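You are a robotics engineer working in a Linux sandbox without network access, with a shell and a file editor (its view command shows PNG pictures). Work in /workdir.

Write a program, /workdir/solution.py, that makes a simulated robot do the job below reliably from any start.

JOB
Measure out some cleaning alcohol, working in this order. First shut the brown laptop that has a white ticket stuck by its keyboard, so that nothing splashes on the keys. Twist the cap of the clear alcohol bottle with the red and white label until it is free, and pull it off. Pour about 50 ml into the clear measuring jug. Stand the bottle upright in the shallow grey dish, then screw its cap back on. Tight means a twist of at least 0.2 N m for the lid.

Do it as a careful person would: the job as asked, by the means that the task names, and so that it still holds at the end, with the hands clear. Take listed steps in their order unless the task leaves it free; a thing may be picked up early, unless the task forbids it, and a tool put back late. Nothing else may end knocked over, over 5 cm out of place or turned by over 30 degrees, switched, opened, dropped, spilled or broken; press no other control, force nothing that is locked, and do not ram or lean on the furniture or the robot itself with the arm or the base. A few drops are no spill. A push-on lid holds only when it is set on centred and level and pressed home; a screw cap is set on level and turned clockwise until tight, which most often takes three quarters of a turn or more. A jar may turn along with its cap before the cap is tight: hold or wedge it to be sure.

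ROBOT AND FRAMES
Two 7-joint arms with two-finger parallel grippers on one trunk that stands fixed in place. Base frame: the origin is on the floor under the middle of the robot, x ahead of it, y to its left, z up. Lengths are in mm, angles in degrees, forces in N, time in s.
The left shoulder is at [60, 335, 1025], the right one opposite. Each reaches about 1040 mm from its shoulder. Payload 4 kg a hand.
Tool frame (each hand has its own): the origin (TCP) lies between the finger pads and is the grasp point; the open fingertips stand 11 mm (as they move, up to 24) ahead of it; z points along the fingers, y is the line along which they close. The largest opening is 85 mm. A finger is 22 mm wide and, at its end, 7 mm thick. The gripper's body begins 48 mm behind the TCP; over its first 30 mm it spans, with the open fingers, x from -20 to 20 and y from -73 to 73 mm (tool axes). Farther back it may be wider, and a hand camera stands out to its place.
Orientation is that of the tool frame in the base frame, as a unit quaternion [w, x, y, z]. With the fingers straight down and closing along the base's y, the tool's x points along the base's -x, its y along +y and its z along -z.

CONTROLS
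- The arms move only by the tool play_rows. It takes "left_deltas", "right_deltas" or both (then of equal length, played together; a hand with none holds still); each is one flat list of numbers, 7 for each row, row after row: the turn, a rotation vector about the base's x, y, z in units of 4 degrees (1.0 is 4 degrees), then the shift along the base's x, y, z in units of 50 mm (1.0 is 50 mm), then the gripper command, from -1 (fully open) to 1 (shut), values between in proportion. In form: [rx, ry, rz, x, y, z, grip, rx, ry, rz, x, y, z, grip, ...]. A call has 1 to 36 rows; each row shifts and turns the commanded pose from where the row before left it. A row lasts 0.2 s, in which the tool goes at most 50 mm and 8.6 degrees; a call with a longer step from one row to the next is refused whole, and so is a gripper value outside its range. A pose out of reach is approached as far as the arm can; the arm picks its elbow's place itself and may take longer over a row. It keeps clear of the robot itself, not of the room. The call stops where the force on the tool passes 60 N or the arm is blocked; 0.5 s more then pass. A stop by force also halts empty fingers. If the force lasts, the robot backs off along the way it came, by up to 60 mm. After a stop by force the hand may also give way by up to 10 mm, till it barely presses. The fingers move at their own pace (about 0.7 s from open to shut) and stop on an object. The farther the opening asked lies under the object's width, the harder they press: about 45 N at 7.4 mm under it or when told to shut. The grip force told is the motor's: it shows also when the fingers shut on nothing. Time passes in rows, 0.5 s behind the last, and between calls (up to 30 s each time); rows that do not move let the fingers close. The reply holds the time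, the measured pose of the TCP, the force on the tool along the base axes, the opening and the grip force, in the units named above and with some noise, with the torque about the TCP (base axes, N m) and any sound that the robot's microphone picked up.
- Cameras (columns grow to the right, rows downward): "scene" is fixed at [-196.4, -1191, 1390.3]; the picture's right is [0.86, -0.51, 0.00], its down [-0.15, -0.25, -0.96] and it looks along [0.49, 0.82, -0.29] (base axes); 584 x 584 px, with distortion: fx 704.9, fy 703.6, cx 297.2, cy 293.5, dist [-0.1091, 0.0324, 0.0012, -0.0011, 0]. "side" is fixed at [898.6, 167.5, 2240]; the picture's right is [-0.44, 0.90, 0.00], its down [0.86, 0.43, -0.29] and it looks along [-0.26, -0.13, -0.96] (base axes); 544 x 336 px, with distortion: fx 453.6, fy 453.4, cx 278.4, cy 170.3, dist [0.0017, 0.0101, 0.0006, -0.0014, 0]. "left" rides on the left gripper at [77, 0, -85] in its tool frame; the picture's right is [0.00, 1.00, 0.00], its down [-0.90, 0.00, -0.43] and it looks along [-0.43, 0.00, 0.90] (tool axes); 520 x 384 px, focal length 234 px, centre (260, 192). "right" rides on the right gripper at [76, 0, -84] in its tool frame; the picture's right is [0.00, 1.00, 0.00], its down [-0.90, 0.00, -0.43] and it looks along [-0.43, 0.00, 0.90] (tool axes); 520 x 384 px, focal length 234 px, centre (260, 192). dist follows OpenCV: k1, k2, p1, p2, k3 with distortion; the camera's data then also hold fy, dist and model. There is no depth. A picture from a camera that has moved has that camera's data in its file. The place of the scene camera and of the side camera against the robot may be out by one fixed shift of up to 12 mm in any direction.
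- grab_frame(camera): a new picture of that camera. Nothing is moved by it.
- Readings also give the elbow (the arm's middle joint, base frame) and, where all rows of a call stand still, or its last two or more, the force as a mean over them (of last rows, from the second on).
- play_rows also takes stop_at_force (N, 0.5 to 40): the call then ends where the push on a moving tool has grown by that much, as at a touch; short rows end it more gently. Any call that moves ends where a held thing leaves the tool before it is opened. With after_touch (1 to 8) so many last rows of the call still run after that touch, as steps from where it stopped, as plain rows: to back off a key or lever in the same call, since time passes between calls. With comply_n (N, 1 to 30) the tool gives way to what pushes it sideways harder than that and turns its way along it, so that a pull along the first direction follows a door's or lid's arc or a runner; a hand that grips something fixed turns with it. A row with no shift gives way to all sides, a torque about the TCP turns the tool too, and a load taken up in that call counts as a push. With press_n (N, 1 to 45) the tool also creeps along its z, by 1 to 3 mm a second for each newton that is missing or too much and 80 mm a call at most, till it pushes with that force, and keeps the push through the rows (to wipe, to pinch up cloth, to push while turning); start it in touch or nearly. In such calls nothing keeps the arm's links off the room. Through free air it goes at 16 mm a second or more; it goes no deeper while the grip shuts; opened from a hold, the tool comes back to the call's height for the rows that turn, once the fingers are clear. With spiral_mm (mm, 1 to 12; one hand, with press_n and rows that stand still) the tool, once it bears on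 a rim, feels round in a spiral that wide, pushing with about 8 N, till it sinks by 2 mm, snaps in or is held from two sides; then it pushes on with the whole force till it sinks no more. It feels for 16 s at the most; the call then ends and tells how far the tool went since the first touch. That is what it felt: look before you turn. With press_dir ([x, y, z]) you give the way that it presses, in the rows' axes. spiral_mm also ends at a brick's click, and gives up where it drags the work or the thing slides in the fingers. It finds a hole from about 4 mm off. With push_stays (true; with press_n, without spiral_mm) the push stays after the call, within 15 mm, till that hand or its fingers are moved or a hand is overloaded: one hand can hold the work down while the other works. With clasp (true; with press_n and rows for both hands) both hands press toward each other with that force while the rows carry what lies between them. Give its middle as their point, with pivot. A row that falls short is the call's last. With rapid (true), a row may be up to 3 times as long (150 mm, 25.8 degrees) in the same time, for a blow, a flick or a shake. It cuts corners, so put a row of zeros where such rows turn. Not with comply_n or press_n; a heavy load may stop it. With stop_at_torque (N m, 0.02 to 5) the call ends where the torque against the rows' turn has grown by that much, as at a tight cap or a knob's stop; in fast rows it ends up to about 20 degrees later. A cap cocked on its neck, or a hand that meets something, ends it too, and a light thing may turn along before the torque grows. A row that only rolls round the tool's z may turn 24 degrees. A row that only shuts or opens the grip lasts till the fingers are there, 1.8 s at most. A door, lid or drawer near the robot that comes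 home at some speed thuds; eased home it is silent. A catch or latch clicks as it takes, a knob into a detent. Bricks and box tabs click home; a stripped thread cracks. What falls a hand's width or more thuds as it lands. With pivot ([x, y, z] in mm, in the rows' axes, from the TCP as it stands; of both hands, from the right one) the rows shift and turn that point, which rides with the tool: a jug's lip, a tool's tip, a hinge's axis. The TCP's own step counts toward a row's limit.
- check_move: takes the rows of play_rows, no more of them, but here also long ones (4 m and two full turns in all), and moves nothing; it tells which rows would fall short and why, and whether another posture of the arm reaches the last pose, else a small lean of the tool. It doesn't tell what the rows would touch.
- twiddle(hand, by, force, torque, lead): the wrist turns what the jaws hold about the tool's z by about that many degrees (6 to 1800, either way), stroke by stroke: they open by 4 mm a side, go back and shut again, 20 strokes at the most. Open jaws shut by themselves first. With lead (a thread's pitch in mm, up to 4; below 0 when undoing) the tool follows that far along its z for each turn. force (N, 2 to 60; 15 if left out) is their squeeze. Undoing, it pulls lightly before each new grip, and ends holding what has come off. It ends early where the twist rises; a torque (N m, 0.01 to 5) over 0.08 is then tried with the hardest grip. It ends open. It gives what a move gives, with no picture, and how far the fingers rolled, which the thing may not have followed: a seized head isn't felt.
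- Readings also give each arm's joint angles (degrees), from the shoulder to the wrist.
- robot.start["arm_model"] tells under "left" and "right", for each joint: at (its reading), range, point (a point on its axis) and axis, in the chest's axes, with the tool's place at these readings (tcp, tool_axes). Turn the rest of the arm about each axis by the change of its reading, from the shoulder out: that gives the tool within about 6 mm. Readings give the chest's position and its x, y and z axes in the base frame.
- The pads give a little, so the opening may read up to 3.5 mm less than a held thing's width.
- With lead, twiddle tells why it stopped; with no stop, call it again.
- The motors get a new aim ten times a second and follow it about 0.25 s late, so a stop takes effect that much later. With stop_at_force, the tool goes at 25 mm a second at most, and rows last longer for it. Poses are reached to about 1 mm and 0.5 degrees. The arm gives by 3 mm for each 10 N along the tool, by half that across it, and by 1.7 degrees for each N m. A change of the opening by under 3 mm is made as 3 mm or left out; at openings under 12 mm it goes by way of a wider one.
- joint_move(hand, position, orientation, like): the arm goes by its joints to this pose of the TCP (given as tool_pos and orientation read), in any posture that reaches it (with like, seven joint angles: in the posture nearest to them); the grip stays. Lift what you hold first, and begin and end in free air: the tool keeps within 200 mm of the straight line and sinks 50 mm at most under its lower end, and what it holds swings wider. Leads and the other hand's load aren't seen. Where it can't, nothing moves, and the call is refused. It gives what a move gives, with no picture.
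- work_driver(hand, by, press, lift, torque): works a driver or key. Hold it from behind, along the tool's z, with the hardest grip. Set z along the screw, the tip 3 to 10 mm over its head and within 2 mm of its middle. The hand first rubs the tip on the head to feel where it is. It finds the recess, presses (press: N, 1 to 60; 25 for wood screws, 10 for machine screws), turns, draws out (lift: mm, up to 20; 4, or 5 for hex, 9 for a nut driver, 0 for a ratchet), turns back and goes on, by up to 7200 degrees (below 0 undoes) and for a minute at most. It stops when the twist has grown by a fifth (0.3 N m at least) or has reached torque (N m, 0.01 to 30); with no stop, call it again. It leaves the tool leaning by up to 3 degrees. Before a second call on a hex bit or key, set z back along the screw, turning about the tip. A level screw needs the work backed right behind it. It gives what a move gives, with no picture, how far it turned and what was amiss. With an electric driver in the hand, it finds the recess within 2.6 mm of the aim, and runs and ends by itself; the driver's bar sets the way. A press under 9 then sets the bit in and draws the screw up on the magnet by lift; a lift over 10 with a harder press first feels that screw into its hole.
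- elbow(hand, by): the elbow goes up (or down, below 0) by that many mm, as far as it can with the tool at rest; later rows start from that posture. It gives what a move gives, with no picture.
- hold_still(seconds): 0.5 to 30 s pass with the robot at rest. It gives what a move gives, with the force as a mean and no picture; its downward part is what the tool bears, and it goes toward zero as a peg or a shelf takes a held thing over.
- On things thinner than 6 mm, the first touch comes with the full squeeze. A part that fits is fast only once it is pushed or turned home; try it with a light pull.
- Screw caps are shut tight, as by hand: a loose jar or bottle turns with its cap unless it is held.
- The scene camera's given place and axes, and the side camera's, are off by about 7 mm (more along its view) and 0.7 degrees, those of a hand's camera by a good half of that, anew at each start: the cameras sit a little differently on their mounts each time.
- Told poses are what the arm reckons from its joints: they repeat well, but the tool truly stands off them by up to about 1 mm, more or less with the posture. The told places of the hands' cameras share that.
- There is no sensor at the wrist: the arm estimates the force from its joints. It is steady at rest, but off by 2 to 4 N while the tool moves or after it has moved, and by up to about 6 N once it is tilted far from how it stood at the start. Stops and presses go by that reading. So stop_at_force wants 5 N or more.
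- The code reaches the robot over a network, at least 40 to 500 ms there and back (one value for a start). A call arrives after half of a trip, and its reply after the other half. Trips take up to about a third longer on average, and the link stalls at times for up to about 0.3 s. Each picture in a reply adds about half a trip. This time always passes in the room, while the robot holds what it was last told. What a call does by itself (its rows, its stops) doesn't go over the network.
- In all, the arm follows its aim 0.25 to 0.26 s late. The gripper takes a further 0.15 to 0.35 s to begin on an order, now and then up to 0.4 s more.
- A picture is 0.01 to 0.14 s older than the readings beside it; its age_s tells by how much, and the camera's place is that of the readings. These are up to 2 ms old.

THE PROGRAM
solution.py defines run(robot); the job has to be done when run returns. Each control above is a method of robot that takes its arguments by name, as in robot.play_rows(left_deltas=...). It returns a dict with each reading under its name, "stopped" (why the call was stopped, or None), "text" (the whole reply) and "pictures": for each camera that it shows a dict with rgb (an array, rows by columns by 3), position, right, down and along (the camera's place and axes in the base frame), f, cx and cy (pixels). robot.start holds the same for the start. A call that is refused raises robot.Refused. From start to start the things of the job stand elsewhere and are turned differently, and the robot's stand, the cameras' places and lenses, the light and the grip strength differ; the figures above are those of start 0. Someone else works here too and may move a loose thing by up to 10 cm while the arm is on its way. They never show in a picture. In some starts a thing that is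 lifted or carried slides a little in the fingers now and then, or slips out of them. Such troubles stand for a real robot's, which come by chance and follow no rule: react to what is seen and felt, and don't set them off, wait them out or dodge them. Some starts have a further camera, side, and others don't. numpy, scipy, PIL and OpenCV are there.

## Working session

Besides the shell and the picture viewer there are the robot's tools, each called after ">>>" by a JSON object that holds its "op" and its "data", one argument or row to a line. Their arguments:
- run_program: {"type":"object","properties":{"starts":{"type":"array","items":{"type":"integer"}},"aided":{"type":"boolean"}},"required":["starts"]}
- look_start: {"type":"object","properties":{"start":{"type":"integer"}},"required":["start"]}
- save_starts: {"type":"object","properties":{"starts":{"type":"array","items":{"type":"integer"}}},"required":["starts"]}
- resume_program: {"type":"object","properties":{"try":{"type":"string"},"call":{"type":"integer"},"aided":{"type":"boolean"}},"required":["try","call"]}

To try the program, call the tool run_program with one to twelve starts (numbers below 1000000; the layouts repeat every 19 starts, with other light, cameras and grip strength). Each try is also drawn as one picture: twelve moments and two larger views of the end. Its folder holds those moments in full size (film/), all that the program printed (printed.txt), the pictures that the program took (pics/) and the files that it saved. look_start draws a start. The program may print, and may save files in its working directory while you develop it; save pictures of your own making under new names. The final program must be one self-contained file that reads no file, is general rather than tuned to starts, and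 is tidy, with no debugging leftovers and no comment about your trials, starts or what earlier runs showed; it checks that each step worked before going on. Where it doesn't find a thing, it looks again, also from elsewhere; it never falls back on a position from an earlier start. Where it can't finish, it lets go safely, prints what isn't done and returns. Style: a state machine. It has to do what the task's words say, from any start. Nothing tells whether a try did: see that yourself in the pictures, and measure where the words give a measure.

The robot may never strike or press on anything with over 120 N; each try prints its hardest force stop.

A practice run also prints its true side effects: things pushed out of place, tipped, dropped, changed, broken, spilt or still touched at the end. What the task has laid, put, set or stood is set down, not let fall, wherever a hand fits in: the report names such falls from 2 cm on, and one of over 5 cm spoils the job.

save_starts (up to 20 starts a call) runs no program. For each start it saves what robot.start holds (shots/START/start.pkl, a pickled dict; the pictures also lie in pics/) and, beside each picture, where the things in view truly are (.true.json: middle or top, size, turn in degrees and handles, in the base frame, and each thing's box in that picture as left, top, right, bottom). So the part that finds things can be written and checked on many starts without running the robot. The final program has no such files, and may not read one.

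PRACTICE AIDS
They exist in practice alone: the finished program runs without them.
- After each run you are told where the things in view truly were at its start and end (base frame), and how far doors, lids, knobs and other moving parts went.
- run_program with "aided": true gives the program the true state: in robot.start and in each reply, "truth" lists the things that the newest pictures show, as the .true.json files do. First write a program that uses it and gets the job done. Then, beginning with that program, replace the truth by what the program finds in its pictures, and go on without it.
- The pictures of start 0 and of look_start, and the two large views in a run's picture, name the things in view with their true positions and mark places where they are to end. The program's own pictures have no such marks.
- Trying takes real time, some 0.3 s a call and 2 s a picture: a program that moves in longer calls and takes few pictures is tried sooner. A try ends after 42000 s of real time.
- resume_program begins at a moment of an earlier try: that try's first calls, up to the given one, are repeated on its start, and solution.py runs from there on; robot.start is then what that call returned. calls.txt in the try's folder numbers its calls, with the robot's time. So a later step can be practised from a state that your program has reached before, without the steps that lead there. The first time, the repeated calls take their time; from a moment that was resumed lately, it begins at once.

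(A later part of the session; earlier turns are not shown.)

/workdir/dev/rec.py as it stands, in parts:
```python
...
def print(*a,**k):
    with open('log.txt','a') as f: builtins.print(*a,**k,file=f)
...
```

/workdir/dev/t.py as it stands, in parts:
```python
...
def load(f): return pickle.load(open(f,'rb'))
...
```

```bash
cd /workdir && cat src/a_geom.py src/b_view.py src/c_flat.py
```

```text
import collections
import contextlib

import cv2
import numpy as np
from scipy.optimize import least_squares
from scipy.spatial.transform import Rotation

UP = np.array([0.0, 0.0, 1.0])
HANDS = ("left", "right")


# ---------------------------------------------------------------- geometry

def unit(v):
    v = np.asarray(v, float)
    return v / np.linalg.norm(v, axis=-1, keepdims=True)


def apart(a, b):
    """The level distance between two places."""
    return float(np.linalg.norm((a - b)[:2]))


def turn(axis, degrees):
    x, y, z = unit(axis)
    k = np.array([[0, -z, y], [z, 0, -x], [-y, x, 0]])
    a = np.radians(degrees)
    return np.eye(3) + np.sin(a) * k + (1 - np.cos(a)) * k @ k


def rotvec(matrix):
    return Rotation.from_matrix(matrix).as_rotvec(degrees=True)


def from_rotvec(vector):
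    return Rotation.from_rotvec(vector, degrees=True).as_matrix()


def heading(azimuth):
    a = np.radians(azimuth)
    return np.stack([np.cos(a), np.sin(a), 0 * a], -1)


def azimuth_of(v):
    return float(np.degrees(np.arctan2(v[1], v[0])))


def tool_axes(azimuth, pitch):
    """Tool frame with the fingers along azimuth, pitch below level, and the camera on top."""
    c, s = np.cos(np.radians(pitch)), np.sin(np.radians(pitch))
    z = heading(azimuth) * c - UP * s
    x = heading(azimuth) * s + UP * c
    return np.column_stack([x, np.cross(z, x), z])


def pose_in(reply, hand):
    w, x, y, z = reply[hand + "_orientation"]
    return np.array(reply[hand + "_tool_pos"], float), Rotation.from_quat([x, y, z, w]).as_matrix()


def box(xs, ys, zs):
    return np.array([[x, y, z] for x in xs for y in ys for z in zs], float)


def line(a, b, n):
    """Points inside the segment a-b, each with its direction."""
    a, b = np.asarray(a, float), np.asarray(b, float)
    return a + np.outer((np.arange(n) + 0.5) / n, b - a), np.tile(unit(b - a), (n, 1))


def fingertip(opening):
    """How far the fingertips stand ahead of the TCP."""
    return float(np.interp(opening, [0, 30, 45, 60, 75, 85], [24, 22.8, 21, 18.3, 14.5, 11]))


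# ---------------------------------------------------------------- pictures

def told_mount(picture, tool):
    """Place and axes of a hand's camera in its tool frame, as the robot tells them."""
    u, _, vt = np.linalg.svd(np.array([picture["right"], picture["down"], picture["along"]]))
    return (np.array(picture["position"]) - tool[0]) @ tool[1], u @ vt @ tool[1]


def turned_mount(mount, spin):
    """The mount turned about the open pads, which keeps them where they are in the picture."""
    pads, q = np.array([10.0, 0, -10]), from_rotvec(spin)
    return pads + q @ (mount[0] - pads), mount[1] @ q.T


class View:
    """A hand camera's picture, placed by the tool's pose and the camera's mount."""

    def __init__(self, picture, tool, opening, mount):
        self.tool, self.opening = tool, opening
        self.mount_at(mount)
        self.f, self.centre = picture["f"], np.array([picture["cx"], picture["cy"]]) - 0.5
        self.rgb = cv2.GaussianBlur(picture["rgb"].astype(np.float32), (0, 0), 0.7)
        r, g, b = self.rgb.transpose(2, 0, 1)
        light, red, full = (r + g + b) / 3, r - (g + b) / 2, r + (g + b) / 2 + 24
        self.redness = red / full
        self.layers = {"light": light / (cv2.GaussianBlur(light, (0, 0), 6) + 12),
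                       "red": red / cv2.GaussianBlur(full, (0, 0), 6)}
        self.free = np.ones(self.rgb.shape[:2], np.float32)
        self.hide(box((-20, 24), (-42, 42), (-52, -70)) @ tool[1].T + tool[0])
        for side in (1, -1):
            self.hide_finger(tool, opening, side)
        self.free = cv2.erode(self.free, np.ones((7, 7), np.uint8), borderValue=0)

    def mount_at(self, mount):
        self.eye, self.axes = self.tool[0] + self.tool[1] @ mount[0], mount[1] @ self.tool[1].T
        return self

    def hide_finger(self, tool, opening, side):
        gap, tip = opening / 2, fingertip(opening)
        pad = box((-12, 12), (gap - 1, gap + 9), (tip + 1, tip - 38))
        back = box((-12, 12), (gap + 8, gap + 15), (tip - 14, tip - 38))
        link = np.vstack([box((-20, 20), (gap - 2, gap + 30), (tip - 38,)), box((-20, 20), (8, 75), (-60,))])
        for part in (pad, back, link):
            self.hide(part * [1, side, 1] @ tool[1].T + tool[0])

    def project(self, points):
        c = (np.asarray(points, float) - self.eye) @ self.axes.T
        return c[..., :2] / np.maximum(c[..., 2:], 1.0) * self.f + self.centre

    def ray(self, uv):
        uv = (np.asarray(uv, float) - self.centre) / self.f
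        return unit(np.concatenate([uv, np.ones_like(uv[..., :1])], -1) @ self.axes)

    def on_level(self, uv, z):
        d = self.ray(uv)
        return self.eye + d * ((z - self.eye[2]) / d[..., 2:])

    @staticmethod
    def sample(image, uv):
        flat = np.clip(uv, -9, 9999).astype(np.float32).reshape(-1, uv.shape[-2], 2)
        values = cv2.remap(image, flat, None, cv2.INTER_LINEAR, borderMode=cv2.BORDER_REPLICATE)
        return values.reshape(uv.shape[:-1] + image.shape[2:]).astype(float)

    def sees(self, points):
        return self.sample(self.free, self.project(points)) > 0.5

    def hide(self, points):
        """Leaves out the part of the picture that a body with these corners covers."""
        if np.all((points - self.eye) @ self.axes[2] > 10):
            cv2.fillConvexPoly(self.free, cv2.convexHull(np.round(self.project(points)).astype(np.int32)), 0)

    def normals(self, points, tangents):
        """Image places of a curve's points, and unit vectors to the curve's right hand."""
        uv = self.project(points)
        t = self.project(points + 0.1 * tangents) - uv
        t /= np.linalg.norm(t, axis=-1, keepdims=True) + 1e-9
        return uv, np.stack([-t[..., 1], t[..., 0]], -1)

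    def response(self, layer, kind, uv, normal):
        """How much of an edge is at uv: a rise or fall along the normal, either, or a thin line."""
        image = self.layers[layer]
        if kind == "line":
            a, b = (self.sample(image, uv + k * normal) for k in (2.2, -2.2))
            return self.sample(image, uv) - np.maximum(a, b)
        step = self.sample(image, uv + normal) - self.sample(image, uv - normal)
        return {"rise": step, "fall": -step, "step": np.abs(step)}[kind]


class Edge:
    """A curve of a thing's model and what it looks like in one view."""

    def __init__(self, view, curve, layer, kind, least=0.04, masked=True):
        self.view, (self.points, self.tangents) = view, curve
        self.layer, self.kind, self.least, self.masked = layer, kind, least, masked

    def visible(self):
        if self.masked:
            return self.view.sees(self.points)
        uv = self.view.project(self.points)
        return np.all((uv > 2) & (uv < np.array(self.view.free.shape[::-1]) - 3), -1)

    def strength(self):
        uv, normal = self.view.normals(self.points, self.tangents)
        r = self.view.response(self.layer, self.kind, uv, normal)
        return np.clip(r / (3 * self.least), -0.3, 1) * self.visible()

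    def match(self, reach):
        """The strongest such edge within reach pixels of each point: its place, normal, and if found."""
        uv, normal = self.view.normals(self.points, self.tangents)
        offsets = np.arange(-reach - 0.5, reach + 0.6, 0.5)
        r = self.view.response(self.layer, self.kind, uv[:, None] + offsets[:, None] * normal[:, None],
                               normal[:, None])
        peak = (r[:, 1:-1] >= r[:, :-2]) & (r[:, 1:-1] > r[:, 2:])
        merit = np.where(peak, r[:, 1:-1] * (1 - 0.4 * (offsets[1:-1] / reach) ** 2), 0)
        rows, k = np.arange(len(uv)), merit.argmax(1) + 1
        before, top, after = r[rows, k - 1], r[rows, k], r[rows, k + 1]
        shift = offsets[k] + 0.25 * np.clip((after - before) / (2 * top - before - after + 1e-9), -1, 1)
        return uv + shift[:, None] * normal, normal, (merit.max(1) > self.least) & self.visible()


def edge_score(edges):
    return sum(e.strength().sum() for e in edges) / sum(len(e.points) for e in edges)


def fit_edges(model, guess, spread, reaches=(6, 4, 2.5, 2)):
    """Moves a model's parameters till its edges lie on the pictures'.

    Returns them, and for each edge the share of its visible points that found their match.
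    """
    guess, spread = np.array(guess, float), np.array(spread, float)
    params = guess.copy()
    for reach in reaches:
        matches = [e.match(reach) for e in model(params)]

        def misses(p):
            return [((e.view.project(e.points) - uv) * n).sum(1)[ok]
                    for e, (uv, n, ok) in zip(model(p), matches)]

        def cost(p):
            miss = np.concatenate(misses(p)) / max(0.6, reach / 4)
            return np.append(np.sign(miss) * np.sqrt(np.log1p(miss ** 2)), (p - guess) / spread)

        params = least_squares(cost, params, x_scale=spread, max_nfev=12).x
    shares = [np.sum(np.abs(m) < 0.6 * reach) / max(e.visible().sum(), 3) for e, m in zip(model(params), misses(params))]
    return params, np.array(shares)


PAD_STRIP = dict(x=10.5, inner=44.0, outer=49.45, front=7.8, back=-26.5)


def mount_error(views):
    """The shift of a hand's camera (tool axes), from the light strips on the open fingers' pads."""
    s = PAD_STRIP

    def model(shift):
        edges = []
        for view in views:
            for side in (1, -1):
                ends = [(s["inner"], s["front"]), (s["inner"], s["back"]), (s["outer"], s["back"]),
                        (s["outer"], s["front"] - 18), (s["outer"], s["front"])]
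                p = [view.tool[1] @ (np.array([s["x"], side * y, z]) - shift) + view.tool[0] for y, z in ends]
                inward = "fall" if side > 0 else "rise"
                edges += [Edge(view, line(p[0], p[1], 14), "light", inward, 0.1, False),
                          Edge(view, line(p[1], p[2], 6), "light", inward, 0.06, False),
                          Edge(view, line(p[2], p[3], 8), "light", inward, 0.1, False),
                          Edge(view, line(p[4], p[0], 5), "light", "step", 0.06, False)]
        return edges

    edges = model(np.zeros(3))
    steps = np.arange(-12, 12.1, 0.8)
    shifts = box(steps, steps, steps)
    score = np.zeros(len(shifts))
    for e in edges:
        points = e.points[None] - (shifts @ e.view.tool[1].T)[:, None]
        score += Edge(e.view, (points, e.tangents), e.layer, e.kind, e.least, False).strength().sum(1)
    shift, shares = fit_edges(model, shifts[score.argmax()], (2, 2, 2), (2.5, 2))
    return shift if shares.mean() > 0.5 else None


# ---------------------------------------------------------------- laptop, dish and jug

JUG = dict(height=145.0, radius=60.0, spout=72.0, handle=102.0)
LAPTOP = dict(hinge=26.0, lid=270.0, depth=277.0, half=192.0, shut=32.0)
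DISH = dict(half=(65.0, 45.0), rim=12.0)


def joined(curves):
    return np.vstack([c[0] for c in curves]), np.vstack([c[1] for c in curves])


def sides(xs, ys, z, spacing):
    """The four sides of a level rectangle, counter-clockwise."""
    corners = box(xs, ys, (z,))[[0, 2, 3, 1, 0]]
    return [line(a + 3 * unit(b - a), b - 3 * unit(b - a), max(3, int(np.linalg.norm(b - a) / spacing)))
            for a, b in zip(corners, corners[1:])]


def jug_rim():
    angles = np.linspace(20, 340, 55)
    rim = heading(angles) * (59 + 12 * np.exp(-((angles - 180) / 23) ** 2))[:, None] + (JUG["height"] - 1) * UP
    return (rim[1:] + rim[:-1]) / 2, unit(np.diff(rim, axis=0))


# Level edges in each thing's own frame, with heights over the desk, and how they look.
# The laptop's origin lies under its hinge, with x away from its user; its edges are the ticket's
# and the keyboard's. The jug's x points to its handle.
SHAPES = {
    "laptop": [(joined(sides((-250, -211), (-163, -100), 20, 5)), "light", "fall", 0.04),
               (joined(sides((-168, -44), (-172, 172), 20, 18)), "light", "rise", 0.06)],
    "dish": [(side, "light", "fall", 0.07) for side in sides((-65, 65), (-45, 45), 11, 8)],
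    "jug": [(jug_rim(), "light", "line", 0.02)],
}
TURNS = {"laptop": np.arange(-45, 46, 2.5), "dish": np.arange(0, 180, 5), "jug": np.arange(0, 360, 12)}
LEAST_MATCH = {"laptop": 0.5, "dish": 0.33, "jug": 0.55}


class Placed:
    """Where a thing stands: its origin on the desk and its turn."""

    def __init__(self, x, y, z, yaw):
        self.origin, self.yaw, self.axes = np.array([x, y, z], float), float(yaw), turn(UP, yaw)

    def point(self, own):
        return np.asarray(own, float) @ self.axes.T + self.origin

    def own(self, points):
        return (points - self.origin) @ self.axes


def shape_edges(name, placed, views):
    return [Edge(view, (placed.point(points), tangents @ placed.axes.T), *looks)
            for (points, tangents), *looks in SHAPES[name] for view in views]


def likely_places(name, views, around, span, count=4, cell=3.0):
    """The places and turns on the desk at which the pictures hold most of a thing's edges."""
    n = int(span / cell)
    rim = int(max(np.linalg.norm(part[0][0][:, :2], axis=1).max() for part in SHAPES[name]) / cell) + 2
    steps = np.arange(-n - rim, n + rim + 1) * cell
    grid = box(steps, steps, (0,)).reshape(len(steps), len(steps), 3) + around
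    score, evidence = np.zeros((len(TURNS[name]), 2 * n + 1, 2 * n + 1), np.float32), {}
    for (points, tangents), *looks in SHAPES[name]:
        level = grid + points[0, 2] * UP
        weight = np.maximum(sum(view.sees(level) * 1.0 for view in views), 1) ** -0.7
        for plane, yaw in zip(score, TURNS[name]):
            cells = np.round(points @ turn(UP, yaw).T / cell).astype(int) + rim
            for (i, j, _), tangent in zip(cells, tangents):
                way = round((azimuth_of(tangent) + yaw) / 22.5) % 16 * 22.5
                if (way, *looks) not in evidence:
                    total = sum(Edge(view, (level, heading(way)), *looks).strength() for view in views)
                    evidence[(way, *looks)] = (total * weight).astype(np.float32)
                plane += evidence[(way, *looks)][i:i + 2 * n + 1, j:j + 2 * n + 1]
    best, found = score.max(0), []
    for _ in range(count):
        i, j = np.unravel_index(best.argmax(), best.shape)
        found.append((*grid[i + rim, j + rim, :2], TURNS[name][score[:, i, j].argmax()]))
        best[max(i - 6, 0):i + 7, max(j - 6, 0):j + 7] = -np.inf
    return found


def find_shape(name, views, around, span):
    """Finds the laptop, the dish or the jug within span of a place on the desk, or gives None."""
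    def model(p):
        return shape_edges(name, Placed(p[0], p[1], around[2], p[2]), views)

    for guess in likely_places(name, views, around, span):
        (x, y, yaw), shares = fit_edges(model, guess, (6, 6, 8), (5, 3.5, 3))
        seen = np.array([e.visible().mean() for e in model((x, y, yaw))]).reshape(-1, len(views))
        if np.min((shares.reshape(seen.shape) * seen).sum(1) / np.maximum(seen.sum(1), 0.8)) > LEAST_MATCH[name]:
            return Placed(x, y, around[2], yaw)
    return None


def still_there(name, placed, before, now):
    """Whether a thing's edges, as far as they are not hidden, lie where an earlier picture from there shows them."""
    for old, new in zip(shape_edges(name, placed, [before]), shape_edges(name, placed, [now])):
        (was, normal, found), (lies, _, again) = old.match(2.5), new.match(2.5)
        same = again & (np.abs(((lies - was) * normal).sum(1)) < 1.2)
        compared = found & new.visible()
        if compared.sum() >= 4 and same[compared].mean() < 0.45:
            return False
    return True


def cluttered(view, points, plain):
    """Which points do not look like bare desk, whose colour is that of most of the plain points."""
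    uv = view.project(points)
    rough = np.ptp([view.sample(view.layers["light"], uv + step) for step in ((0, 0), (2, 0), (0, 2))], axis=0) > 0.07
    colour = np.log((view.sample(view.rgb, uv) + 10) / np.median(view.sample(view.rgb, view.project(plain)) + 10, 0))
    odd = (np.abs(colour.mean(-1)) > 0.5) | (np.abs(colour[..., 0] - colour[..., 2]) > 0.2)
    return rough | odd | ~view.sees(points)


def disc(inner, outer):
    return np.vstack([r * heading(np.arange(0, 360, 15)) for r in np.arange(inner, outer, 4)])


def bare_spots(views, around):
    """Places near one on the desk, each with the share of its surroundings that does not look like bare desk."""
    spots = around + box(range(-300, 301, 20), range(-440, 301, 20), (0,))
    plain = spots[np.linalg.norm(spots - around, axis=1) < 160]
    near, far = (np.min([cluttered(view, spots[:, None] + ring, plain).mean(1) for view in views], 0)
                 for ring in (disc(3, 56), disc(90, 130)))
    return list(zip(spots, near + 0.15 * far))


def lid_angle(views, laptop):
    """How far the lid stands open, from the edges of its dark outline."""
    def score(angle):
        out = np.array([-np.cos(np.radians(angle)), 0, np.sin(np.radians(angle))])
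        corners = [laptop.point(r * out + [0, side * LAPTOP["half"], LAPTOP["hinge"]])
                   for r, side in ((40, -1), (LAPTOP["lid"], -1), (LAPTOP["lid"], 1), (40, 1))]
        total = 0
        for view in views:
            facing = np.cross(corners[1] - corners[0], corners[2] - corners[1]) @ (view.eye - corners[0]) > 0
            curve = joined([line(a, b, 20) for a, b in zip(corners, corners[1:])])
            total += Edge(view, curve, "light", "rise" if facing else "fall", 0.06).strength().sum()
            inside = np.vstack([line(a, b, 8)[0] for a, b in zip(line(corners[0], corners[1], 8)[0],
                                                                 line(corners[3], corners[2], 8)[0])])
            light = view.sample(view.rgb.mean(2), view.project(inside))
            total -= np.sum((light > np.median(view.rgb)) * view.sees(inside))
        return total

    angles = np.arange(0, 125.0)
    return float(angles[np.convolve([score(a) for a in angles], np.ones(3), "same").argmax()])
```

```bash
cd /workdir && cat src/d_bottle.py; ls dev; cat dev/mk2.sh dev/lg.sh dev/log.py dev/strokes.py dev/dry.py dev/moved.py dev/farjug.py
```

```text
# ---------------------------------------------------------------- bottle and cap

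# Heights over the bottle's foot.
BOTTLE = dict(radius=32.4, inner=31.0, band=34.3, white=60.2, label=101.6, ring=150.0, ring_top=151.7, mouth=168.0)
CAP = dict(radius=15.0, seat=155.0, height=16.0, middle=8.0)
RING_RADIUS, GRIP_HEIGHT = 14.85, 80.0
LOWEST_LEVEL = BOTTLE["band"] + 3.5  # the liquid does not show below this


class Round:
    """A round thing: the middle of its underside, and its axis."""

    def __init__(self, foot, axis=UP):
        self.foot, self.axis = np.asarray(foot, float), unit(axis)

    def at(self, height):
        return self.foot + height * self.axis

    def lean(self):
        return float(np.degrees(np.arccos(np.clip(self.axis[2], -1, 1))))

    def lowest(self):
        """The height of a cap's lowest point."""
        return self.corners(CAP["radius"], 0, CAP["height"])[:, 2].min()

    def in_tool(self, tool):
        return Round((self.foot - tool[0]) @ tool[1], self.axis @ tool[1])

    def carried_by(self, tool):
        return Round(tool[0] + tool[1] @ self.foot, tool[1] @ self.axis)

    def flipped(self):
        return Round(self.at(CAP["height"]), -self.axis)

    def changed(self, shift, spin=(0, 0, 0)):
        """Shifted, and turned about the height at which it is gripped."""
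        axis = from_rotvec(np.array(spin, float)) @ self.axis
        return Round(self.at(GRIP_HEIGHT) + shift - GRIP_HEIGHT * axis, axis)

    def facing(self, view, radius):
        """The way to the camera and across it, and half the angle of the wall that the camera sees."""
        out = view.eye - self.foot
        out = out - (out @ self.axis) * self.axis + [1e-6, 0, 0]
        half = np.degrees(np.arccos(min(radius / np.linalg.norm(out), 1)))
        return unit(out), np.cross(self.axis, unit(out)), half

    def hoop(self, view, height, radius, first, last, n):
        """Part of a circle round the axis; the angles count from the side that faces the camera."""
        near, across, _ = self.facing(view, radius)
        a = np.radians(first + (np.arange(n) + 0.5) / n * (last - first))[:, None]
        return self.at(height) + radius * (np.cos(a) * near + np.sin(a) * across), np.cos(a) * across - np.sin(a) * near

    def flanks(self, view, low, high, radius, n):
        near, across, half = self.facing(view, radius)
        left, right = (radius * (np.cos(a) * near + np.sin(a) * across) for a in np.radians([-half, half]))
        return joined([line(self.at(low) + right, self.at(high) + right, n),
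                       line(self.at(high) + left, self.at(low) + left, n)])

    def corners(self, radius, low, high):
        across = unit(np.cross(self.axis, [0.6, 0.8, 0.01]))
        return np.array([self.at(h) + radius * turn(self.axis, a) @ across
                         for a in range(0, 360, 30) for h in (low, high)])


def cap_edges(cap, view):
    """The red outline of the cap, all but its lower edge."""
    half = cap.facing(view, CAP["radius"])[2]
    edges = [Edge(view, cap.hoop(view, CAP["height"], CAP["radius"], half, 360 - half, 20), "red", "fall")]
    return edges + [Edge(view, cap.flanks(view, 1, CAP["height"] - 1, CAP["radius"], 4), "red", "fall")]


def ring_edges(bottle, view):
    """The outline of the red ring under the cap, on the bare neck."""
    half = bottle.facing(view, CAP["radius"])[2]
    return [Edge(view, bottle.hoop(view, BOTTLE["ring"], RING_RADIUS, -half - 4, half + 4, 20), "red", "fall"),
            Edge(view, bottle.hoop(view, BOTTLE["ring_top"], RING_RADIUS, half + 8, 352 - half, 20), "red", "fall")]


def label_edges(bottle, view):
    r = BOTTLE["radius"]
    half = 0.85 * bottle.facing(view, r)[2]
    return [Edge(view, bottle.hoop(view, BOTTLE["band"], r, -half, half, 12), "red", "fall"),
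            Edge(view, bottle.hoop(view, BOTTLE["white"], r, -half, half, 12), "red", "rise"),
            Edge(view, bottle.flanks(view, BOTTLE["band"] + 2, BOTTLE["white"] - 2, r, 4), "red", "fall"),
            Edge(view, bottle.hoop(view, BOTTLE["label"], r, -half, half, 12), "light", "step"),
            Edge(view, bottle.hoop(view, BOTTLE["label"], r, 85, 275, 24), "light", "step")]


def bottle_edges(bottle, view, capped):
    neck = ring_edges(bottle, view)
    if capped:
        neck = neck[:1] + cap_edges(Round(bottle.at(CAP["seat"]), bottle.axis), view)
    return neck + label_edges(bottle, view)


def red_spots(view):
    """The middles of the picture's red patches."""
    count, _, stats, middles = cv2.connectedComponentsWithStats(((view.redness > 0.2) * view.free).astype(np.uint8))
    return [middles[k] for k in range(1, count) if stats[k, cv2.CC_STAT_AREA] >= 12]


def matched(edges, shares, least=60):
    """The share of the edges' visible length in the picture that was found."""
    lengths = np.array([np.linalg.norm(np.diff(e.view.project(e.points), axis=0), axis=1).clip(0, 2).mean()
                        * e.visible().sum() for e in edges])
    return float(shares @ lengths / max(lengths.sum(), least))


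def find_bottle(views, desks, capped):
    """Finds the bottle standing at one of these heights, or gives None."""
    top = CAP["seat"] + CAP["height"] / 2 if capped else BOTTLE["ring"]
    band, guesses = (BOTTLE["band"] + BOTTLE["white"]) / 2, []
    for view in views:
        for spot in red_spots(view):
            ray = view.ray(spot)
            for height, behind in ((top, 0), (band, 0.8 * BOTTLE["radius"])):
                guesses += [view.on_level(spot, z + height) - height * UP + behind * unit(ray * [1, 1, 0])
                            for z in desks if ray[2] < -0.15 and z + height < view.eye[2] - 30]

    def model(foot):
        return [e for view in views for e in bottle_edges(Round(foot), view, capped)]

    def colour(foot):
        total = 0
        for view in views:
            bottle = Round(foot)
            red = np.vstack([bottle.hoop(view, top, 12, 0, 360, 6)[0], bottle.hoop(view, 50, 30, -50, 50, 6)[0]])
            plain = np.vstack([bottle.hoop(view, top, 30, 60, 300, 6)[0], bottle.hoop(view, 88, 30, -50, 50, 6)[0]])
            for points, sign in ((red, 1), (plain, -1)):
                total += sign * np.sum((view.sample(view.redness, view.project(points)) > 0.2) * view.sees(points))
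        return total

    best, best_match = None, 0.55
    for guess in sorted(guesses, key=colour, reverse=True)[:3]:
        pixels = max(view.f / np.linalg.norm(guess - view.eye) for view in views)
        foot, shares = fit_edges(model, guess, (10, 10, 10 if len(desks) > 1 else 1),
                                 np.geomspace(max(8, 16 * pixels), 2.5, 5))
        if matched(model(foot), shares) > best_match:
            best, best_match = Round(foot), matched(model(foot), shares)
    return best


def fit_standing(views, guess, capped, rise):
    """The upright bottle near a guess, whose height may be off by rise, or None."""
    def model(p):
        return [e for view in views for e in bottle_edges(guess.changed(p), view, capped)]

    pixels = views[-1].f / np.linalg.norm(guess.at(GRIP_HEIGHT) - views[-1].eye)
    shift, shares = fit_edges(model, np.zeros(3), (4, 4, rise), np.geomspace(max(5 * pixels, 5), 2.5, 5))
    return guess.changed(shift) if matched(model(shift), shares) > 0.5 else None


def fit_with_mount(views, guess, capped, mount):
    """The upright bottle and the camera's true mount, from pictures taken on the way to the bottle."""
    def mounted(p):
        place, axes = turned_mount(mount, p[3:6])
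        return place + p[6:], axes

    def model(p):
        return [e for view in views for e in bottle_edges(guess.changed(p[:3]), view.mount_at(mounted(p)), capped)]

    p, shares = fit_edges(model, np.zeros(9), (3, 3, 3, 0.4, 0.4, 0.4, 0.3, 0.3, 0.3), (7, 4, 2.5, 2))
    return (guess.changed(p[:3]), mounted(p)) if matched(model(p), shares) > 0.5 else (None, mount)


def fit_mount(view, bottle, mount):
    """The camera's true mount, from the ring of an open bottle whose place is known."""
    def model(p):
        return ring_edges(bottle.changed(p[3:]), view.mount_at(turned_mount(mount, p[:3])))

    p, shares = fit_edges(model, np.zeros(6), (0.4, 0.4, 0.4, 1.2, 1.2, 1.2), (5, 3, 2))
    return turned_mount(mount, p[:3]) if matched(model(p), shares) > 0.7 else mount


def fit_held(view, guess, capped):
    """The bottle in the camera's own hand, where it may have slid and turned between the pads, or None."""
    tcp, across = view.tool[0], view.tool[1][:, 1]

    def edges(bottle):
        ring, label = ring_edges(bottle, view), label_edges(bottle, view)
        return ring[:1 if capped else 2] + [label[1], *label[3:]]

    def fitted(start):
        p, shares = fit_edges(lambda p: edges(start.changed(p[:3], p[3] * across)), np.zeros(4), (2, 2, 2, 1.5),
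                              (7, 5, 3, 2.5))
        bottle = start.changed(p[:3], p[3] * across)
        return bottle, matched(edges(bottle), shares) * (shares[0] > 0.6)

    def likeliest(lean):
        """The bottle at this lean whose ring lies best on the picture's red."""
        axis = turn(across, lean) @ guess.axis
        feet = tcp + box(np.arange(-8, 9), (-1, 0, 1), -np.arange(65, 135, 0.7)) @ [np.cross(across, axis), across, axis]
        rings = [Round((0, 0, 0), axis).corners(RING_RADIUS + out, BOTTLE["ring"] + 0.5, BOTTLE["ring_top"])
                 for out in (-1, 1.5)]
        on, off = (view.sample(view.redness, view.project(feet[:, None] + ring)).clip(0, 0.3).mean(1) for ring in rings)
        return Round(feet[np.argmax(on - off)], axis)

    fits = [fitted(guess)]
    if fits[0][1] < 0.8:
        fits += [fitted(likeliest(lean)) for lean in range(-18, 19, 3)]
    bottle, match = max(fits, key=lambda fit: fit[1])
    return bottle if match > 0.6 else None


def cap_height(view, bottle):
    """The height of the cap's lower edge over the bottle's foot, or None if no cap is on the neck."""
    def step(height):
        uv, normal = view.normals(*bottle.hoop(view, height, CAP["radius"], -45, 45, 24))
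        red = [view.sample(view.redness, view.project(bottle.hoop(view, height + up, CAP["radius"], -45, 45, 24)[0]))
               for up in (1.5, 4, 6.5)]
        return np.mean(view.response("red", "fall", uv, normal).clip(0) * (np.min(red, 0) > 0.2))

    height = max(np.arange(BOTTLE["ring_top"] + 1.5, BOTTLE["mouth"] + 1, 0.1), key=step)
    return float(height) if step(height) > 0.03 else None


def liquid_level(view, bottle):
    """The height at which the liquid covers the far inside of the label, or None if that cannot be seen."""
    heights = np.arange(BOTTLE["label"] - 4, BOTTLE["band"] - 6, -0.25)
    hoops = np.array([Round(bottle.at(h)).hoop(view, 0, BOTTLE["inner"], 152, 208, 29)[0] for h in heights])
    rgb = view.sample(view.rgb, view.project(hoops))
    green = np.median(rgb / np.median(rgb[:30], (0, 1)) @ [-0.5, 1, -0.5], 1)
    green = np.where(heights > BOTTLE["white"] + 8, green.clip(0), green)
    steps = np.convolve(green, np.r_[np.ones(12), 0, -np.ones(12)] / 12, "valid")
    level = np.average(heights[12:-12], weights=(steps - 0.8 * steps.max()).clip(1e-9))
    return float(level) if steps.max() > 0.015 and level > LOWEST_LEVEL else None


def fit_cap(views, guess, forward, spread, reach=8):
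    """The cap near a guess and how well it matches. It may be off forward, across and along its axis,
    and tipped forward, by about the four numbers of spread."""
    across = unit(np.cross(guess.axis, forward))
    axes = np.array([np.cross(across, guess.axis), across, guess.axis])

    def posed(p):
        axis = turn(across, p[3]) @ guess.axis
        return Round(guess.at(CAP["middle"]) + p[:3] @ axes - CAP["middle"] * axis, axis)

    def outline(cap, view):
        if (view.eye - guess.at(CAP["middle"])) @ guess.axis < -CAP["height"]:
            cap = cap.flipped()
        half = cap.facing(view, CAP["radius"])[2]
        lower = Edge(view, cap.hoop(view, 0, CAP["radius"], -half, half, 16), "red", "fall")
        return (cap_edges(cap, view) + [lower])[:1 if guess.facing(view, CAP["radius"])[2] < 45 else 3]

    def model(p):
        return [e for view in views for e in outline(posed(p), view)]

    p, shares = fit_edges(model, np.zeros(4), spread, np.geomspace(reach, 2.5, 4))
    return posed(p), matched(model(p), shares, 30)


def settled(cap, desk):
    """The cap as it comes to lie on the desk when it is let go."""
    if abs(cap.axis[2]) > 0.7:
        axis, up = np.sign(cap.axis[2]) * UP, CAP["middle"]
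    else:
        axis, up = unit(cap.axis * [1, 1, 0]), CAP["radius"]
    return Round(np.append(cap.at(CAP["middle"])[:2], desk + up) - CAP["middle"] * axis, axis)


def cap_overlap(view, cap):
    """The share of the cap's outline, and of the red round it, that both have in common."""
    hull = cv2.convexHull(np.round(view.project(cap.corners(CAP["radius"], 0, CAP["height"])) * 16).astype(np.int32))
    inside = cv2.fillConvexPoly(np.zeros(view.free.shape, np.uint8), hull, 1, shift=4)
    red = (view.redness > 0.2) * cv2.dilate(inside, np.ones((15, 15), np.uint8))
    return np.sum((inside & red) * view.free) / max(np.sum((inside | red) * view.free), 0.5 * inside.sum(), 1)


def right_way_round(view, cap):
    """The cap, flipped if the end that the camera sees does not agree with it: the open end is dark inside."""
    towards = unit(view.eye - cap.at(CAP["middle"])) @ cap.axis
    inner, rim = (np.median([view.sample(view.rgb[..., 0], view.project(
        cap.hoop(view, CAP["height"] * (towards > 0), r, 0, 360, 24)[0])) for r in radii]) for radii in ((3, 6, 9), (12, 13)))
    return cap.flipped() if abs(towards) > 0.4 and (inner < 0.9 * rim) == (towards > 0) else cap


def find_cap(view, desk, laptop, last):
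    """Finds the cap lying any way up on the desk or on the shut laptop, or gives None.
    Where its ends cannot be told apart, they are taken to lie as they did last."""
    guesses = []
    for spot in red_spots(view):
        x, y, _ = laptop.own(view.on_level(spot, desk + LAPTOP["shut"] + CAP["middle"]))
        z = desk + LAPTOP["shut"] * (-LAPTOP["depth"] < x < 0 and abs(y) < LAPTOP["half"])
        for axis, up in [(UP, CAP["middle"])] + [(heading(a), CAP["radius"]) for a in range(0, 180, 20)]:
            guesses += [Round(view.on_level(spot, z + up) - CAP["middle"] * axis, axis)] * int(view.ray(spot)[2] < -0.3)
    best, best_overlap = None, 0.8
    for guess in sorted(guesses, key=lambda cap: -cap_overlap(view, cap))[:6]:
        if guess.axis[2]:
            cap, match = fit_cap([view], guess, heading(0), (5, 5, 0.5, 0.01), 6)
        else:
            cap, match = fit_cap([view], guess, np.cross(guess.axis, UP), (5, 0.5, 5, 15), 6)
        if match > 0.6 and cap_overlap(view, cap) > best_overlap:
            best, best_overlap = cap, cap_overlap(view, cap)
    return best and right_way_round(view, best if best.axis @ last.axis >= 0 else best.flipped())


def fit_neck(view, guess):
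    """The open bottle seen from above near a guess, by the ring on its neck, or None."""
    def model(p):
        return ring_edges(guess.changed(p), view)

    p, shares = fit_edges(model, np.zeros(3), (4, 4, 0.5), (8, 4, 2.5))
    return guess.changed(p) if matched(model(p), shares) > 0.5 else None


def hide_bottle(view, bottle):
    view.hide(bottle.corners(BOTTLE["radius"] + 4, 0, BOTTLE["label"]))
    view.hide(bottle.corners(CAP["radius"] + 4, BOTTLE["label"], CAP["seat"] + CAP["height"]))
cal.py
drop.py
dry.py
ed.py
farjug.py
jugpic.py
kin.py
layouts.pk
lg.sh
log.py
mk.sh
mk2.sh
mont.py
moved.py
probe.py
rec.py
slides.py
strokes.py
summ.py
t.py
t_held.py
vis.py
x1.py
x2.py
x3.py
x4.py
x5.py
x_lib.py
#!/bin/bash
cd /workdir; cat src/*.py dev/rec.py "$@" > solution.py
#!/bin/bash
# compact log: states on one line, troubles in full
for d in "$@"; do echo "== $d"; grep -v 'head pan, tilt: \[[^]]*\]$\|^  #\|stroke to\|: force$\|torque grew' runs/$d/log.txt | sed -E 's/ real [0-9]+ q .* low elbows \[([0-9]+), ([0-9]+)\]//; s/^> ([a-z_]+) t ([0-9]+)\.[0-9]/>\1 \2/' | cut -c1-${W:-200} | awk '/^>/{printf "%s ",$0; n=1; next}{if(n)print ""; n=0; print}' | uniq -c | sed 's/^ *1 //' | head -${N:-40}; echo; done
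def _fmt(o):
    if isinstance(o,Round): return 'R%s lean %.1f'%(o.foot,o.lean())
    if isinstance(o,Placed): return 'P%s %.0f'%(o.origin[:2],o.yaw)
    if isinstance(o,tuple): return _fmt(o[0])+(' m%.2f'%o[1] if isinstance(o[1],float) else '')
    if isinstance(o,(float,np.floating)): return '%.1f'%o
    return str(o)
REC=[None]; DEPTH=[0]
def _logged(name):
    f=globals()[name]
    def g(*a,**k):
        DEPTH[0]+=1
        try: o=f(*a,**k)
        finally: DEPTH[0]-=1
        if DEPTH[0]: return o
        r=REC[0]; ex=''
        T=r.truth
        try:
            b=o[0] if isinstance(o,tuple) else o
            if isinstance(b,Round):
                if 'cap' in name: ex='err %s tilt %s'%(b.at(8)-T['lid']['centre'],T['lid'].get('tilt'))+' intool %s'%b.in_tool(pose_in(r.last,'right')).foot
                else: ex='err %s'%(b.at(84)-T['alcohol bottle']['centre'])
            if isinstance(o,Placed) and a[0]=='jug': ex='err %s'%(o.origin[:2]-np.array(T['measuring jug']['centre'][:2])+14.5*heading(T['measuring jug']['yaw'])[:2])
            if isinstance(o,Placed) and a[0]=='dish': ex='err %s'%(o.origin[:2]-T['parts dish']['centre'][:2])
        except Exception: pass
        if name=='fit_held' and o: ex+=' intool %s'%o.in_tool(a[0].tool).foot
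        print('  #%d'%r.n,name,a[0] if isinstance(a[0],str) else '',_fmt(o),ex); return o
    globals()[name]=g
for _n in 'find_bottle fit_standing fit_with_mount fit_held cap_height liquid_level fit_cap find_cap fit_neck find_shape lid_angle still_there'.split(): _logged(_n)
_Job=Job; _run=run
class Job(_Job):
    def __getattribute__(s,name):
        f=object.__getattribute__(s,name)
        if sys._getframe(1).f_code.co_name=='run' and callable(f):
            r=REC[0]; r.tag=name; print('>',name,'t',r.last['clock'],'real %d'%(time.time()-r.t0),'q',*[np.round(r.last[h+'_joint angles']).astype(int).tolist() for h in HANDS],'low elbows',r.low); r.low=[9999,9999]; JOB[0]=s
        return f
JOB=[None]
def run(robot):
    r=REC[0]=Rec(robot)
    try: _run(r)
    except Exception: print(traceback.format_exc()[-1200:]); builtins.print('CRASH')
    print('> end t',r.last['clock'],'real %d'%(time.time()-r.t0))
def _measure(self):
    t,before=self.tilted,self.level; o=_Job.measure(self)
    print('POUR full %.1f from %.1f tilt %s to %s'%(self.full,before,t,self.level),'held',self.held.foot,self.held.axis.round(3).tolist()); return o
Job.measure=_measure
def _stroke(self,*a,**k):
    o=_Job.stroke(self,*a,**k)
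    if self.body.asked['right']<30:
        L=REC[0].last; print('   stroke to az %.0f'%azimuth_of(self.body.pose("right")[1][:, 2]),'Tz',L['right_ft_torque'][2],L['left_ft_torque'][2],'F',L['right_force'],'w',L['right_grip_width'],'elbows',int(L['left_elbow'][2]),int(L['right_elbow'][2]),'q',np.round(L['right_joint angles']).astype(int).tolist())
    return o
Job.stroke=_stroke
def _dry_pour(self):
    body = self.body
    body.move("left", pour_pose(self.held, self.aim, self.azimuth, 0), *self.tilt(0, READY_TILT, 5), step=20)
    self.check_bottle()
    if self.needs_regrip() or not self.unmoved("jug"):
        body.move("left", *self.tilt(READY_TILT, 0, 5), step=20)
        return self.next_step()
    ok=body.can_follow("left",self.tilt(READY_TILT,97,5)+self.tilt(97,0,6))
    if not ok: print('   CANNOT POUR')
    body.follow("left", self.tilt(READY_TILT, 0, 6))
    self.full=self.level+16.8; self.planned=None; self.tilted=90
    return "measure"
Job.pour=_dry_pour
_DONE=set()
def _nudge(self,k):
    rng=np.random.default_rng(int(abs(self.body.robot.start['left_tool_pos'][0]*10))+k)
    d=rng.uniform(70,100)*heading(rng.uniform(0,360)); print('   TEST NUDGE',k,d); return d
def _wrapm(name,k):
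    f=getattr(Job,name)
    def g(self):
        if name not in _DONE:
            _DONE.add(name); d=_nudge(self,k)
            if k==0: self.bottle=Round(self.bottle.foot+d)
            if k in (1,2): n=('jug','dish')[k-1]; t=self.things[n]; self.things[n]=Placed(*(t.origin+d),t.yaw)
            if k==3: self.cap=Round(self.cap.foot+d,self.cap.axis)
        return f(self)
    setattr(Job,name,g)
for _k,_n in enumerate(('go_to_bottle','go_to_jug','go_to_dish','fetch_cap')): _wrapm(_n,_k)
_pour_plan=pour_plan
class _Short:
    def __init__(s,a): s.a=a; s.shoulder=a.shoulder
    def slack(s,p): return s.a.slack(p)-70
def pour_plan(arm,held,jug): return _pour_plan(_Short(arm),held,jug)
```

```bash
cd /workdir && ls runs | wc -l && ls runs/027_start220 runs/028_start220 | head -40; cat dev/rec.py; for d in runs/*; do [ -f $d/log.txt ] && { s=$(grep '^> ' $d/log.txt | awk '{printf "%s ",$2}'); if echo "$s" | grep -q 'go_to_bottle go_to_bottle\|take_bottle go_to_bottle\|go_to_jug go_to_jug\|go_to_dish go_to_dish\|pour go_to_jug\|stand_bottle go_to_dish\|fetch_cap fetch_cap\|shut_lid survey'; then echo "$d: $(echo "$s" | grep -o 'go_to_bottle go_to_bottle\|take_bottle go_to_bottle\|go_to_jug go_to_jug\|go_to_dish go_to_dish\|pour go_to_jug\|stand_bottle go_to_dish\|fetch_cap fetch_cap\|shut_lid survey' | sort | uniq -c | tr '\n' ';' | tr -s ' ')"; fi; }; done
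```

```text
99
runs/027_start220:
001_survey_left.pkl
002_survey_right.pkl
003_survey_right.pkl
004_shut_lid_right.pkl
005_shut_lid_left.pkl
006_go_to_bottle_left.pkl
007_go_to_bottle_left.pkl
008_take_bottle_left.pkl
009_take_bottle_left.pkl
010_take_bottle_left.pkl
011_take_bottle_left.pkl
012_uncap_left.pkl
013_uncap_right.pkl
014_uncap_left.pkl
015_uncap_left.pkl
016_uncap_left.pkl
017_uncap_left.pkl
018_uncap_right.pkl
019_put_cap_down_right.pkl
020_go_to_jug_right.pkl
021_go_to_jug_right.pkl
022_go_to_jug_left.pkl
023_go_to_jug_left.pkl
024_pour_left.pkl
025_pour_right.pkl
026_measure_left.pkl
027_go_to_dish_left.pkl
028_go_to_dish_right.pkl
029_go_to_dish_left.pkl
030_go_to_dish_right.pkl
031_stand_bottle_left.pkl
032_stand_bottle_right.pkl
033_stand_bottle_left.pkl
034_stand_bottle_left.pkl
035_fetch_cap_right.pkl
036_fetch_cap_right.pkl
037_fetch_cap_right.pkl
038_put_cap_down_right.pkl
039_go_to_bottle_left.pkl

import pickle, time, sys
np.set_printoptions(precision=1, suppress=True, linewidth=170)
import builtins, traceback
def print(*a,**k):
    with open('log.txt','a') as f: builtins.print(*a,**k,file=f)
class Rec:
    """records every picture with readings and truth"""
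    def __init__(s, robot):
        s.r=robot; s.start=robot.start; s.Refused=robot.Refused; s.last=robot.start; s.truth={}; s.n=0; s.low=[9999,9999]; s.tag='x'; s.t0=time.time()
        s.note(robot.start)
        if 'pictures' in s.start: pickle.dump({k:v for k,v in s.start.items()},open('start.pkl','wb'))
    def note(s,o):
        if 'left_tool_pos' in o: s.last=o; s.low=[min(a,int(o[h+'_elbow'][2])) for a,h in zip(s.low,HANDS)]
        for t in o.get('truth') or []: s.truth[t['name']]=t
    def __getattr__(s,name):
        def f(**kw):
            try: o=getattr(s.r,name)(**kw)
            except s.Refused as e: print('REFUSED',name,e); raise
            s.note(o)
            extra=[l for l in o['text'].split('\n') if not l.startswith(('left','right','chest','clock','taken','every row','stops so far','head pan'))]
            if [l for l in extra if 'lasted' not in l] or 'would fall short' in o['text']: print('   [%s] %s'%(name,(' | '.join(extra) or o['text']).replace('; the commanded pose now lies on the row\'s line, as far along as the tool got','').replace('the force on the tool changed by as much as was asked','force')[:260]))
            if name=='grab_frame':
                s.n+=1; c=kw['camera']
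                pickle.dump(dict(pic=o['pictures'][c],truth=dict(s.truth),last={k:v for k,v in s.last.items() if k not in('pictures','truth')}),open('%03d_%s_%s.pkl'%(s.n,s.tag,c),'wb'))
            return o
        return f
    def show(s,h,tag=''):
        o=s.last; print(tag,'t',o['clock'],'real %d'%(time.time()-s.t0),h,o[h+'_tool_pos'],'F',o[h+'_force'],'T',o[h+'_ft_torque'],'w',o[h+'_grip_width'],o[h+'_gripper_force'],'q',np.round(o[h+'_joint angles']).astype(int).tolist(),'elb',int(o[h+'_elbow'][2]))
runs/024_start199:  1 fetch_cap fetch_cap;
runs/027_start220:  1 fetch_cap fetch_cap; 1 go_to_bottle go_to_bottle; 1 go_to_dish go_to_dish; 1 go_to_jug go_to_jug;
runs/027_start221:  1 fetch_cap fetch_cap; 1 go_to_bottle go_to_bottle; 1 go_to_dish go_to_dish; 1 go_to_jug go_to_jug;
runs/027_start222:  1 fetch_cap fetch_cap; 1 go_to_bottle go_to_bottle; 1 go_to_dish go_to_dish; 1 go_to_jug go_to_jug;
runs/027_start224:  1 go_to_bottle go_to_bottle; 1 go_to_dish go_to_dish; 1 go_to_jug go_to_jug;
runs/027_start226:  1 go_to_bottle go_to_bottle; 1 go_to_dish go_to_dish; 1 go_to_jug go_to_jug;
runs/027_start238:  1 go_to_bottle go_to_bottle; 1 go_to_dish go_to_dish; 1 go_to_jug go_to_jug;
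```

```bash
cd /workdir && ls runs | tr '\n' ' '; echo; cat > /tmp/jumps.py <<'E'
import glob,pickle,numpy as np,os
for d in sorted(glob.glob('runs/*')):
    fs=sorted(glob.glob(d+'/[0-9]*.pkl'))
    if not fs: continue
    prev={}; out=[]
    for f in fs:
        try: T=pickle.load(open(f,'rb'))['truth']
        except Exception: continue
        for n,t in T.items():
            c=t.get('centre')
            if c is None or n in('lid',): continue
            c=np.array(c)
            if n in prev and np.linalg.norm((c-prev[n])[:2])>15 and not (n=='alcohol bottle' and not('bottle' in f and 'stand' not in f or 'shut' in f)):
                out.append('%s %s %.0f'%(os.path.basename(f)[:18],n,np.linalg.norm((c-prev[n])[:2])))
            prev[n]=c
    print(d,len(fs),bool(prev),out)
E
python3 /tmp/jumps.py | cut -c1-250 | tail -60
```

```text
002_start0 003_start4 004_start4 005_start4 006_start4 007_start4 008_start100 008_start101 008_start102 008_start103 009_start104 009_start105 009_start106 009_start107 009_start108 009_start109 009_start110 009_start111 009_start112 009_start113 009_start114 009_start115 010_start116 010_start117 010_start118 010_start119 011_start120 011_start121 011_start122 011_start123 012_start124 012_start125 012_start126 012_start127 013_start124 013_start125 013_start126 013_start127 014_start124 015_start124 016_start124 017_start141 017_start143 017_start145 017_start150 018_start150 019_start150 020_start146 020_start148 020_start153 020_start160 021_start150 022_start158 022_start159 022_start161 022_start165 022_start166 022_start167 022_start168 022_start172 023_start176 023_start180 023_start182 023_start186 024_start187 024_start189 024_start190 024_start192 024_start193 024_start194 024_start199 024_start201 025_start196 025_start197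 025_start198 025_start200 025_start202 025_start203 025_start204 025_start207 026_start197 026_start204 026_start210 026_start211 026_start212 026_start213 026_start214 026_start215 026_start216 026_start217 026_start218 026_start219 027_start220 027_start221 027_start222 027_start224 027_start226 027_start238 028_start220 
runs/013_start126 33 True ['004_shut_lid_left. ticketed laptop lid 91']
runs/013_start127 33 True ['004_shut_lid_left. ticketed laptop lid 91']
runs/016_start124 7 True []
runs/017_start141 12 True ['004_shut_lid_left. ticketed laptop lid 91']
runs/017_start143 45 True ['004_shut_lid_left. ticketed laptop lid 91', '020_go_to_jug_righ measuring jug 37']
runs/017_start145 42 True ['004_shut_lid_left. ticketed laptop lid 91']
runs/017_start150 92 True ['004_shut_lid_left. ticketed laptop lid 91']
runs/018_start150 11 True []
runs/019_start150 11 True []
runs/020_start146 34 True ['004_shut_lid_left. ticketed laptop lid 91']
runs/020_start148 16 True ['004_shut_lid_left. ticketed laptop lid 91']
runs/020_start153 33 True ['004_shut_lid_left. ticketed laptop lid 91']
runs/020_start160 42 True ['004_shut_lid_left. ticketed laptop lid 91']
runs/021_start150 11 True []
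runs/022_start158 40 True ['004_shut_lid_left. ticketed laptop lid 91']
runs/022_start159 40 True ['004_shut_lid_left. ticketed laptop lid 91']
runs/022_start161 37 True ['004_shut_lid_left. ticketed laptop lid 91']
runs/022_start165 44 True ['004_shut_lid_left. ticketed laptop lid 91']
runs/022_start166 40 True ['004_shut_lid_left. ticketed laptop lid 91']
runs/022_start167 161 True ['004_shut_lid_left. ticketed laptop lid 91']
runs/022_start168 33 True ['004_shut_lid_left. ticketed laptop lid 91']
runs/022_start172 67 True ['004_shut_lid_left. ticketed laptop lid 91']
runs/023_start176 53 True ['004_shut_lid_left. ticketed laptop lid 91']
runs/023_start180 62 True ['004_shut_lid_left. ticketed laptop lid 91']
runs/023_start182 57 True ['004_shut_lid_left. ticketed laptop lid 91']
runs/023_start186 51 True ['004_shut_lid_left. ticketed laptop lid 91']
runs/024_start187 50 True ['004_shut_lid_left. ticketed laptop lid 91']
runs/024_start189 53 True ['004_shut_lid_left. ticketed laptop lid 91']
runs/024_start190 56 True ['004_shut_lid_left. ticketed laptop lid 91']
runs/024_start192 74 True ['004_shut_lid_left. ticketed laptop lid 91']
runs/024_start193 50 True ['004_shut_lid_left. ticketed laptop lid 91']
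runs/024_start194 55 True ['004_shut_lid_left. ticketed laptop lid 91', '030_go_to_bottle_l alcohol bottle 285']
runs/024_start199 54 True ['004_shut_lid_left. ticketed laptop lid 91']
runs/024_start201 53 True ['004_shut_lid_left. ticketed laptop lid 91']
runs/025_start196 46 True ['005_shut_lid_left. ticketed laptop lid 91']
runs/025_start197 67 True ['005_shut_lid_left. ticketed laptop lid 91']
runs/025_start198 46 True ['005_shut_lid_left. ticketed laptop lid 91']
runs/025_start200 48 True ['005_shut_lid_left. ticketed laptop lid 91', '022_go_to_jug_righ measuring jug 37']
runs/025_start202 46 True ['005_shut_lid_left. ticketed laptop lid 91']
runs/025_start203 57 True ['005_shut_lid_left. ticketed laptop lid 91']
runs/025_start204 42 True ['005_shut_lid_left. ticketed laptop lid 91']
runs/025_start207 48 True ['005_shut_lid_left. ticketed laptop lid 91']
runs/026_start197 44 True ['005_shut_lid_left. ticketed laptop lid 91']
runs/026_start204 44 True ['005_shut_lid_left. ticketed laptop lid 91']
runs/026_start210 45 True ['005_shut_lid_left. ticketed laptop lid 91']
runs/026_start211 44 True ['005_shut_lid_left. ticketed laptop lid 91']
runs/026_start212 44 True ['005_shut_lid_left. ticketed laptop lid 91']
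runs/026_start213 44 True ['005_shut_lid_left. ticketed laptop lid 91']
runs/026_start214 45 True ['005_shut_lid_left. ticketed laptop lid 91']
runs/026_start215 44 True ['005_shut_lid_left. ticketed laptop lid 91']
runs/026_start216 47 True ['005_shut_lid_left. ticketed laptop lid 91']
runs/026_start217 44 True ['005_shut_lid_left. ticketed laptop lid 91']
runs/026_start218 44 True ['005_shut_lid_left. ticketed laptop lid 91']
runs/026_start219 46 True ['005_shut_lid_left. ticketed laptop lid 91', '021_go_to_jug_righ measuring jug 36']
runs/027_start220 57 True ['005_shut_lid_left. ticketed laptop lid 91', '035_fetch_cap_righ measuring jug 67']
runs/027_start221 70 True ['005_shut_lid_left. ticketed laptop lid 91']
runs/027_start222 56 True ['005_shut_lid_left. ticketed laptop lid 91']
runs/027_start224 58 True ['005_shut_lid_left. ticketed laptop lid 91']
runs/027_start226 65 True ['005_shut_lid_left. ticketed laptop lid 91', '023_go_to_jug_righ measuring jug 73', '065_put_jug_back_r measuring jug 80']
runs/027_start238 63 True ['005_shut_lid_left. ticketed laptop lid 91', '023_go_to_jug_righ measuring jug 108', '063_put_jug_back_r measuring jug 115']
```

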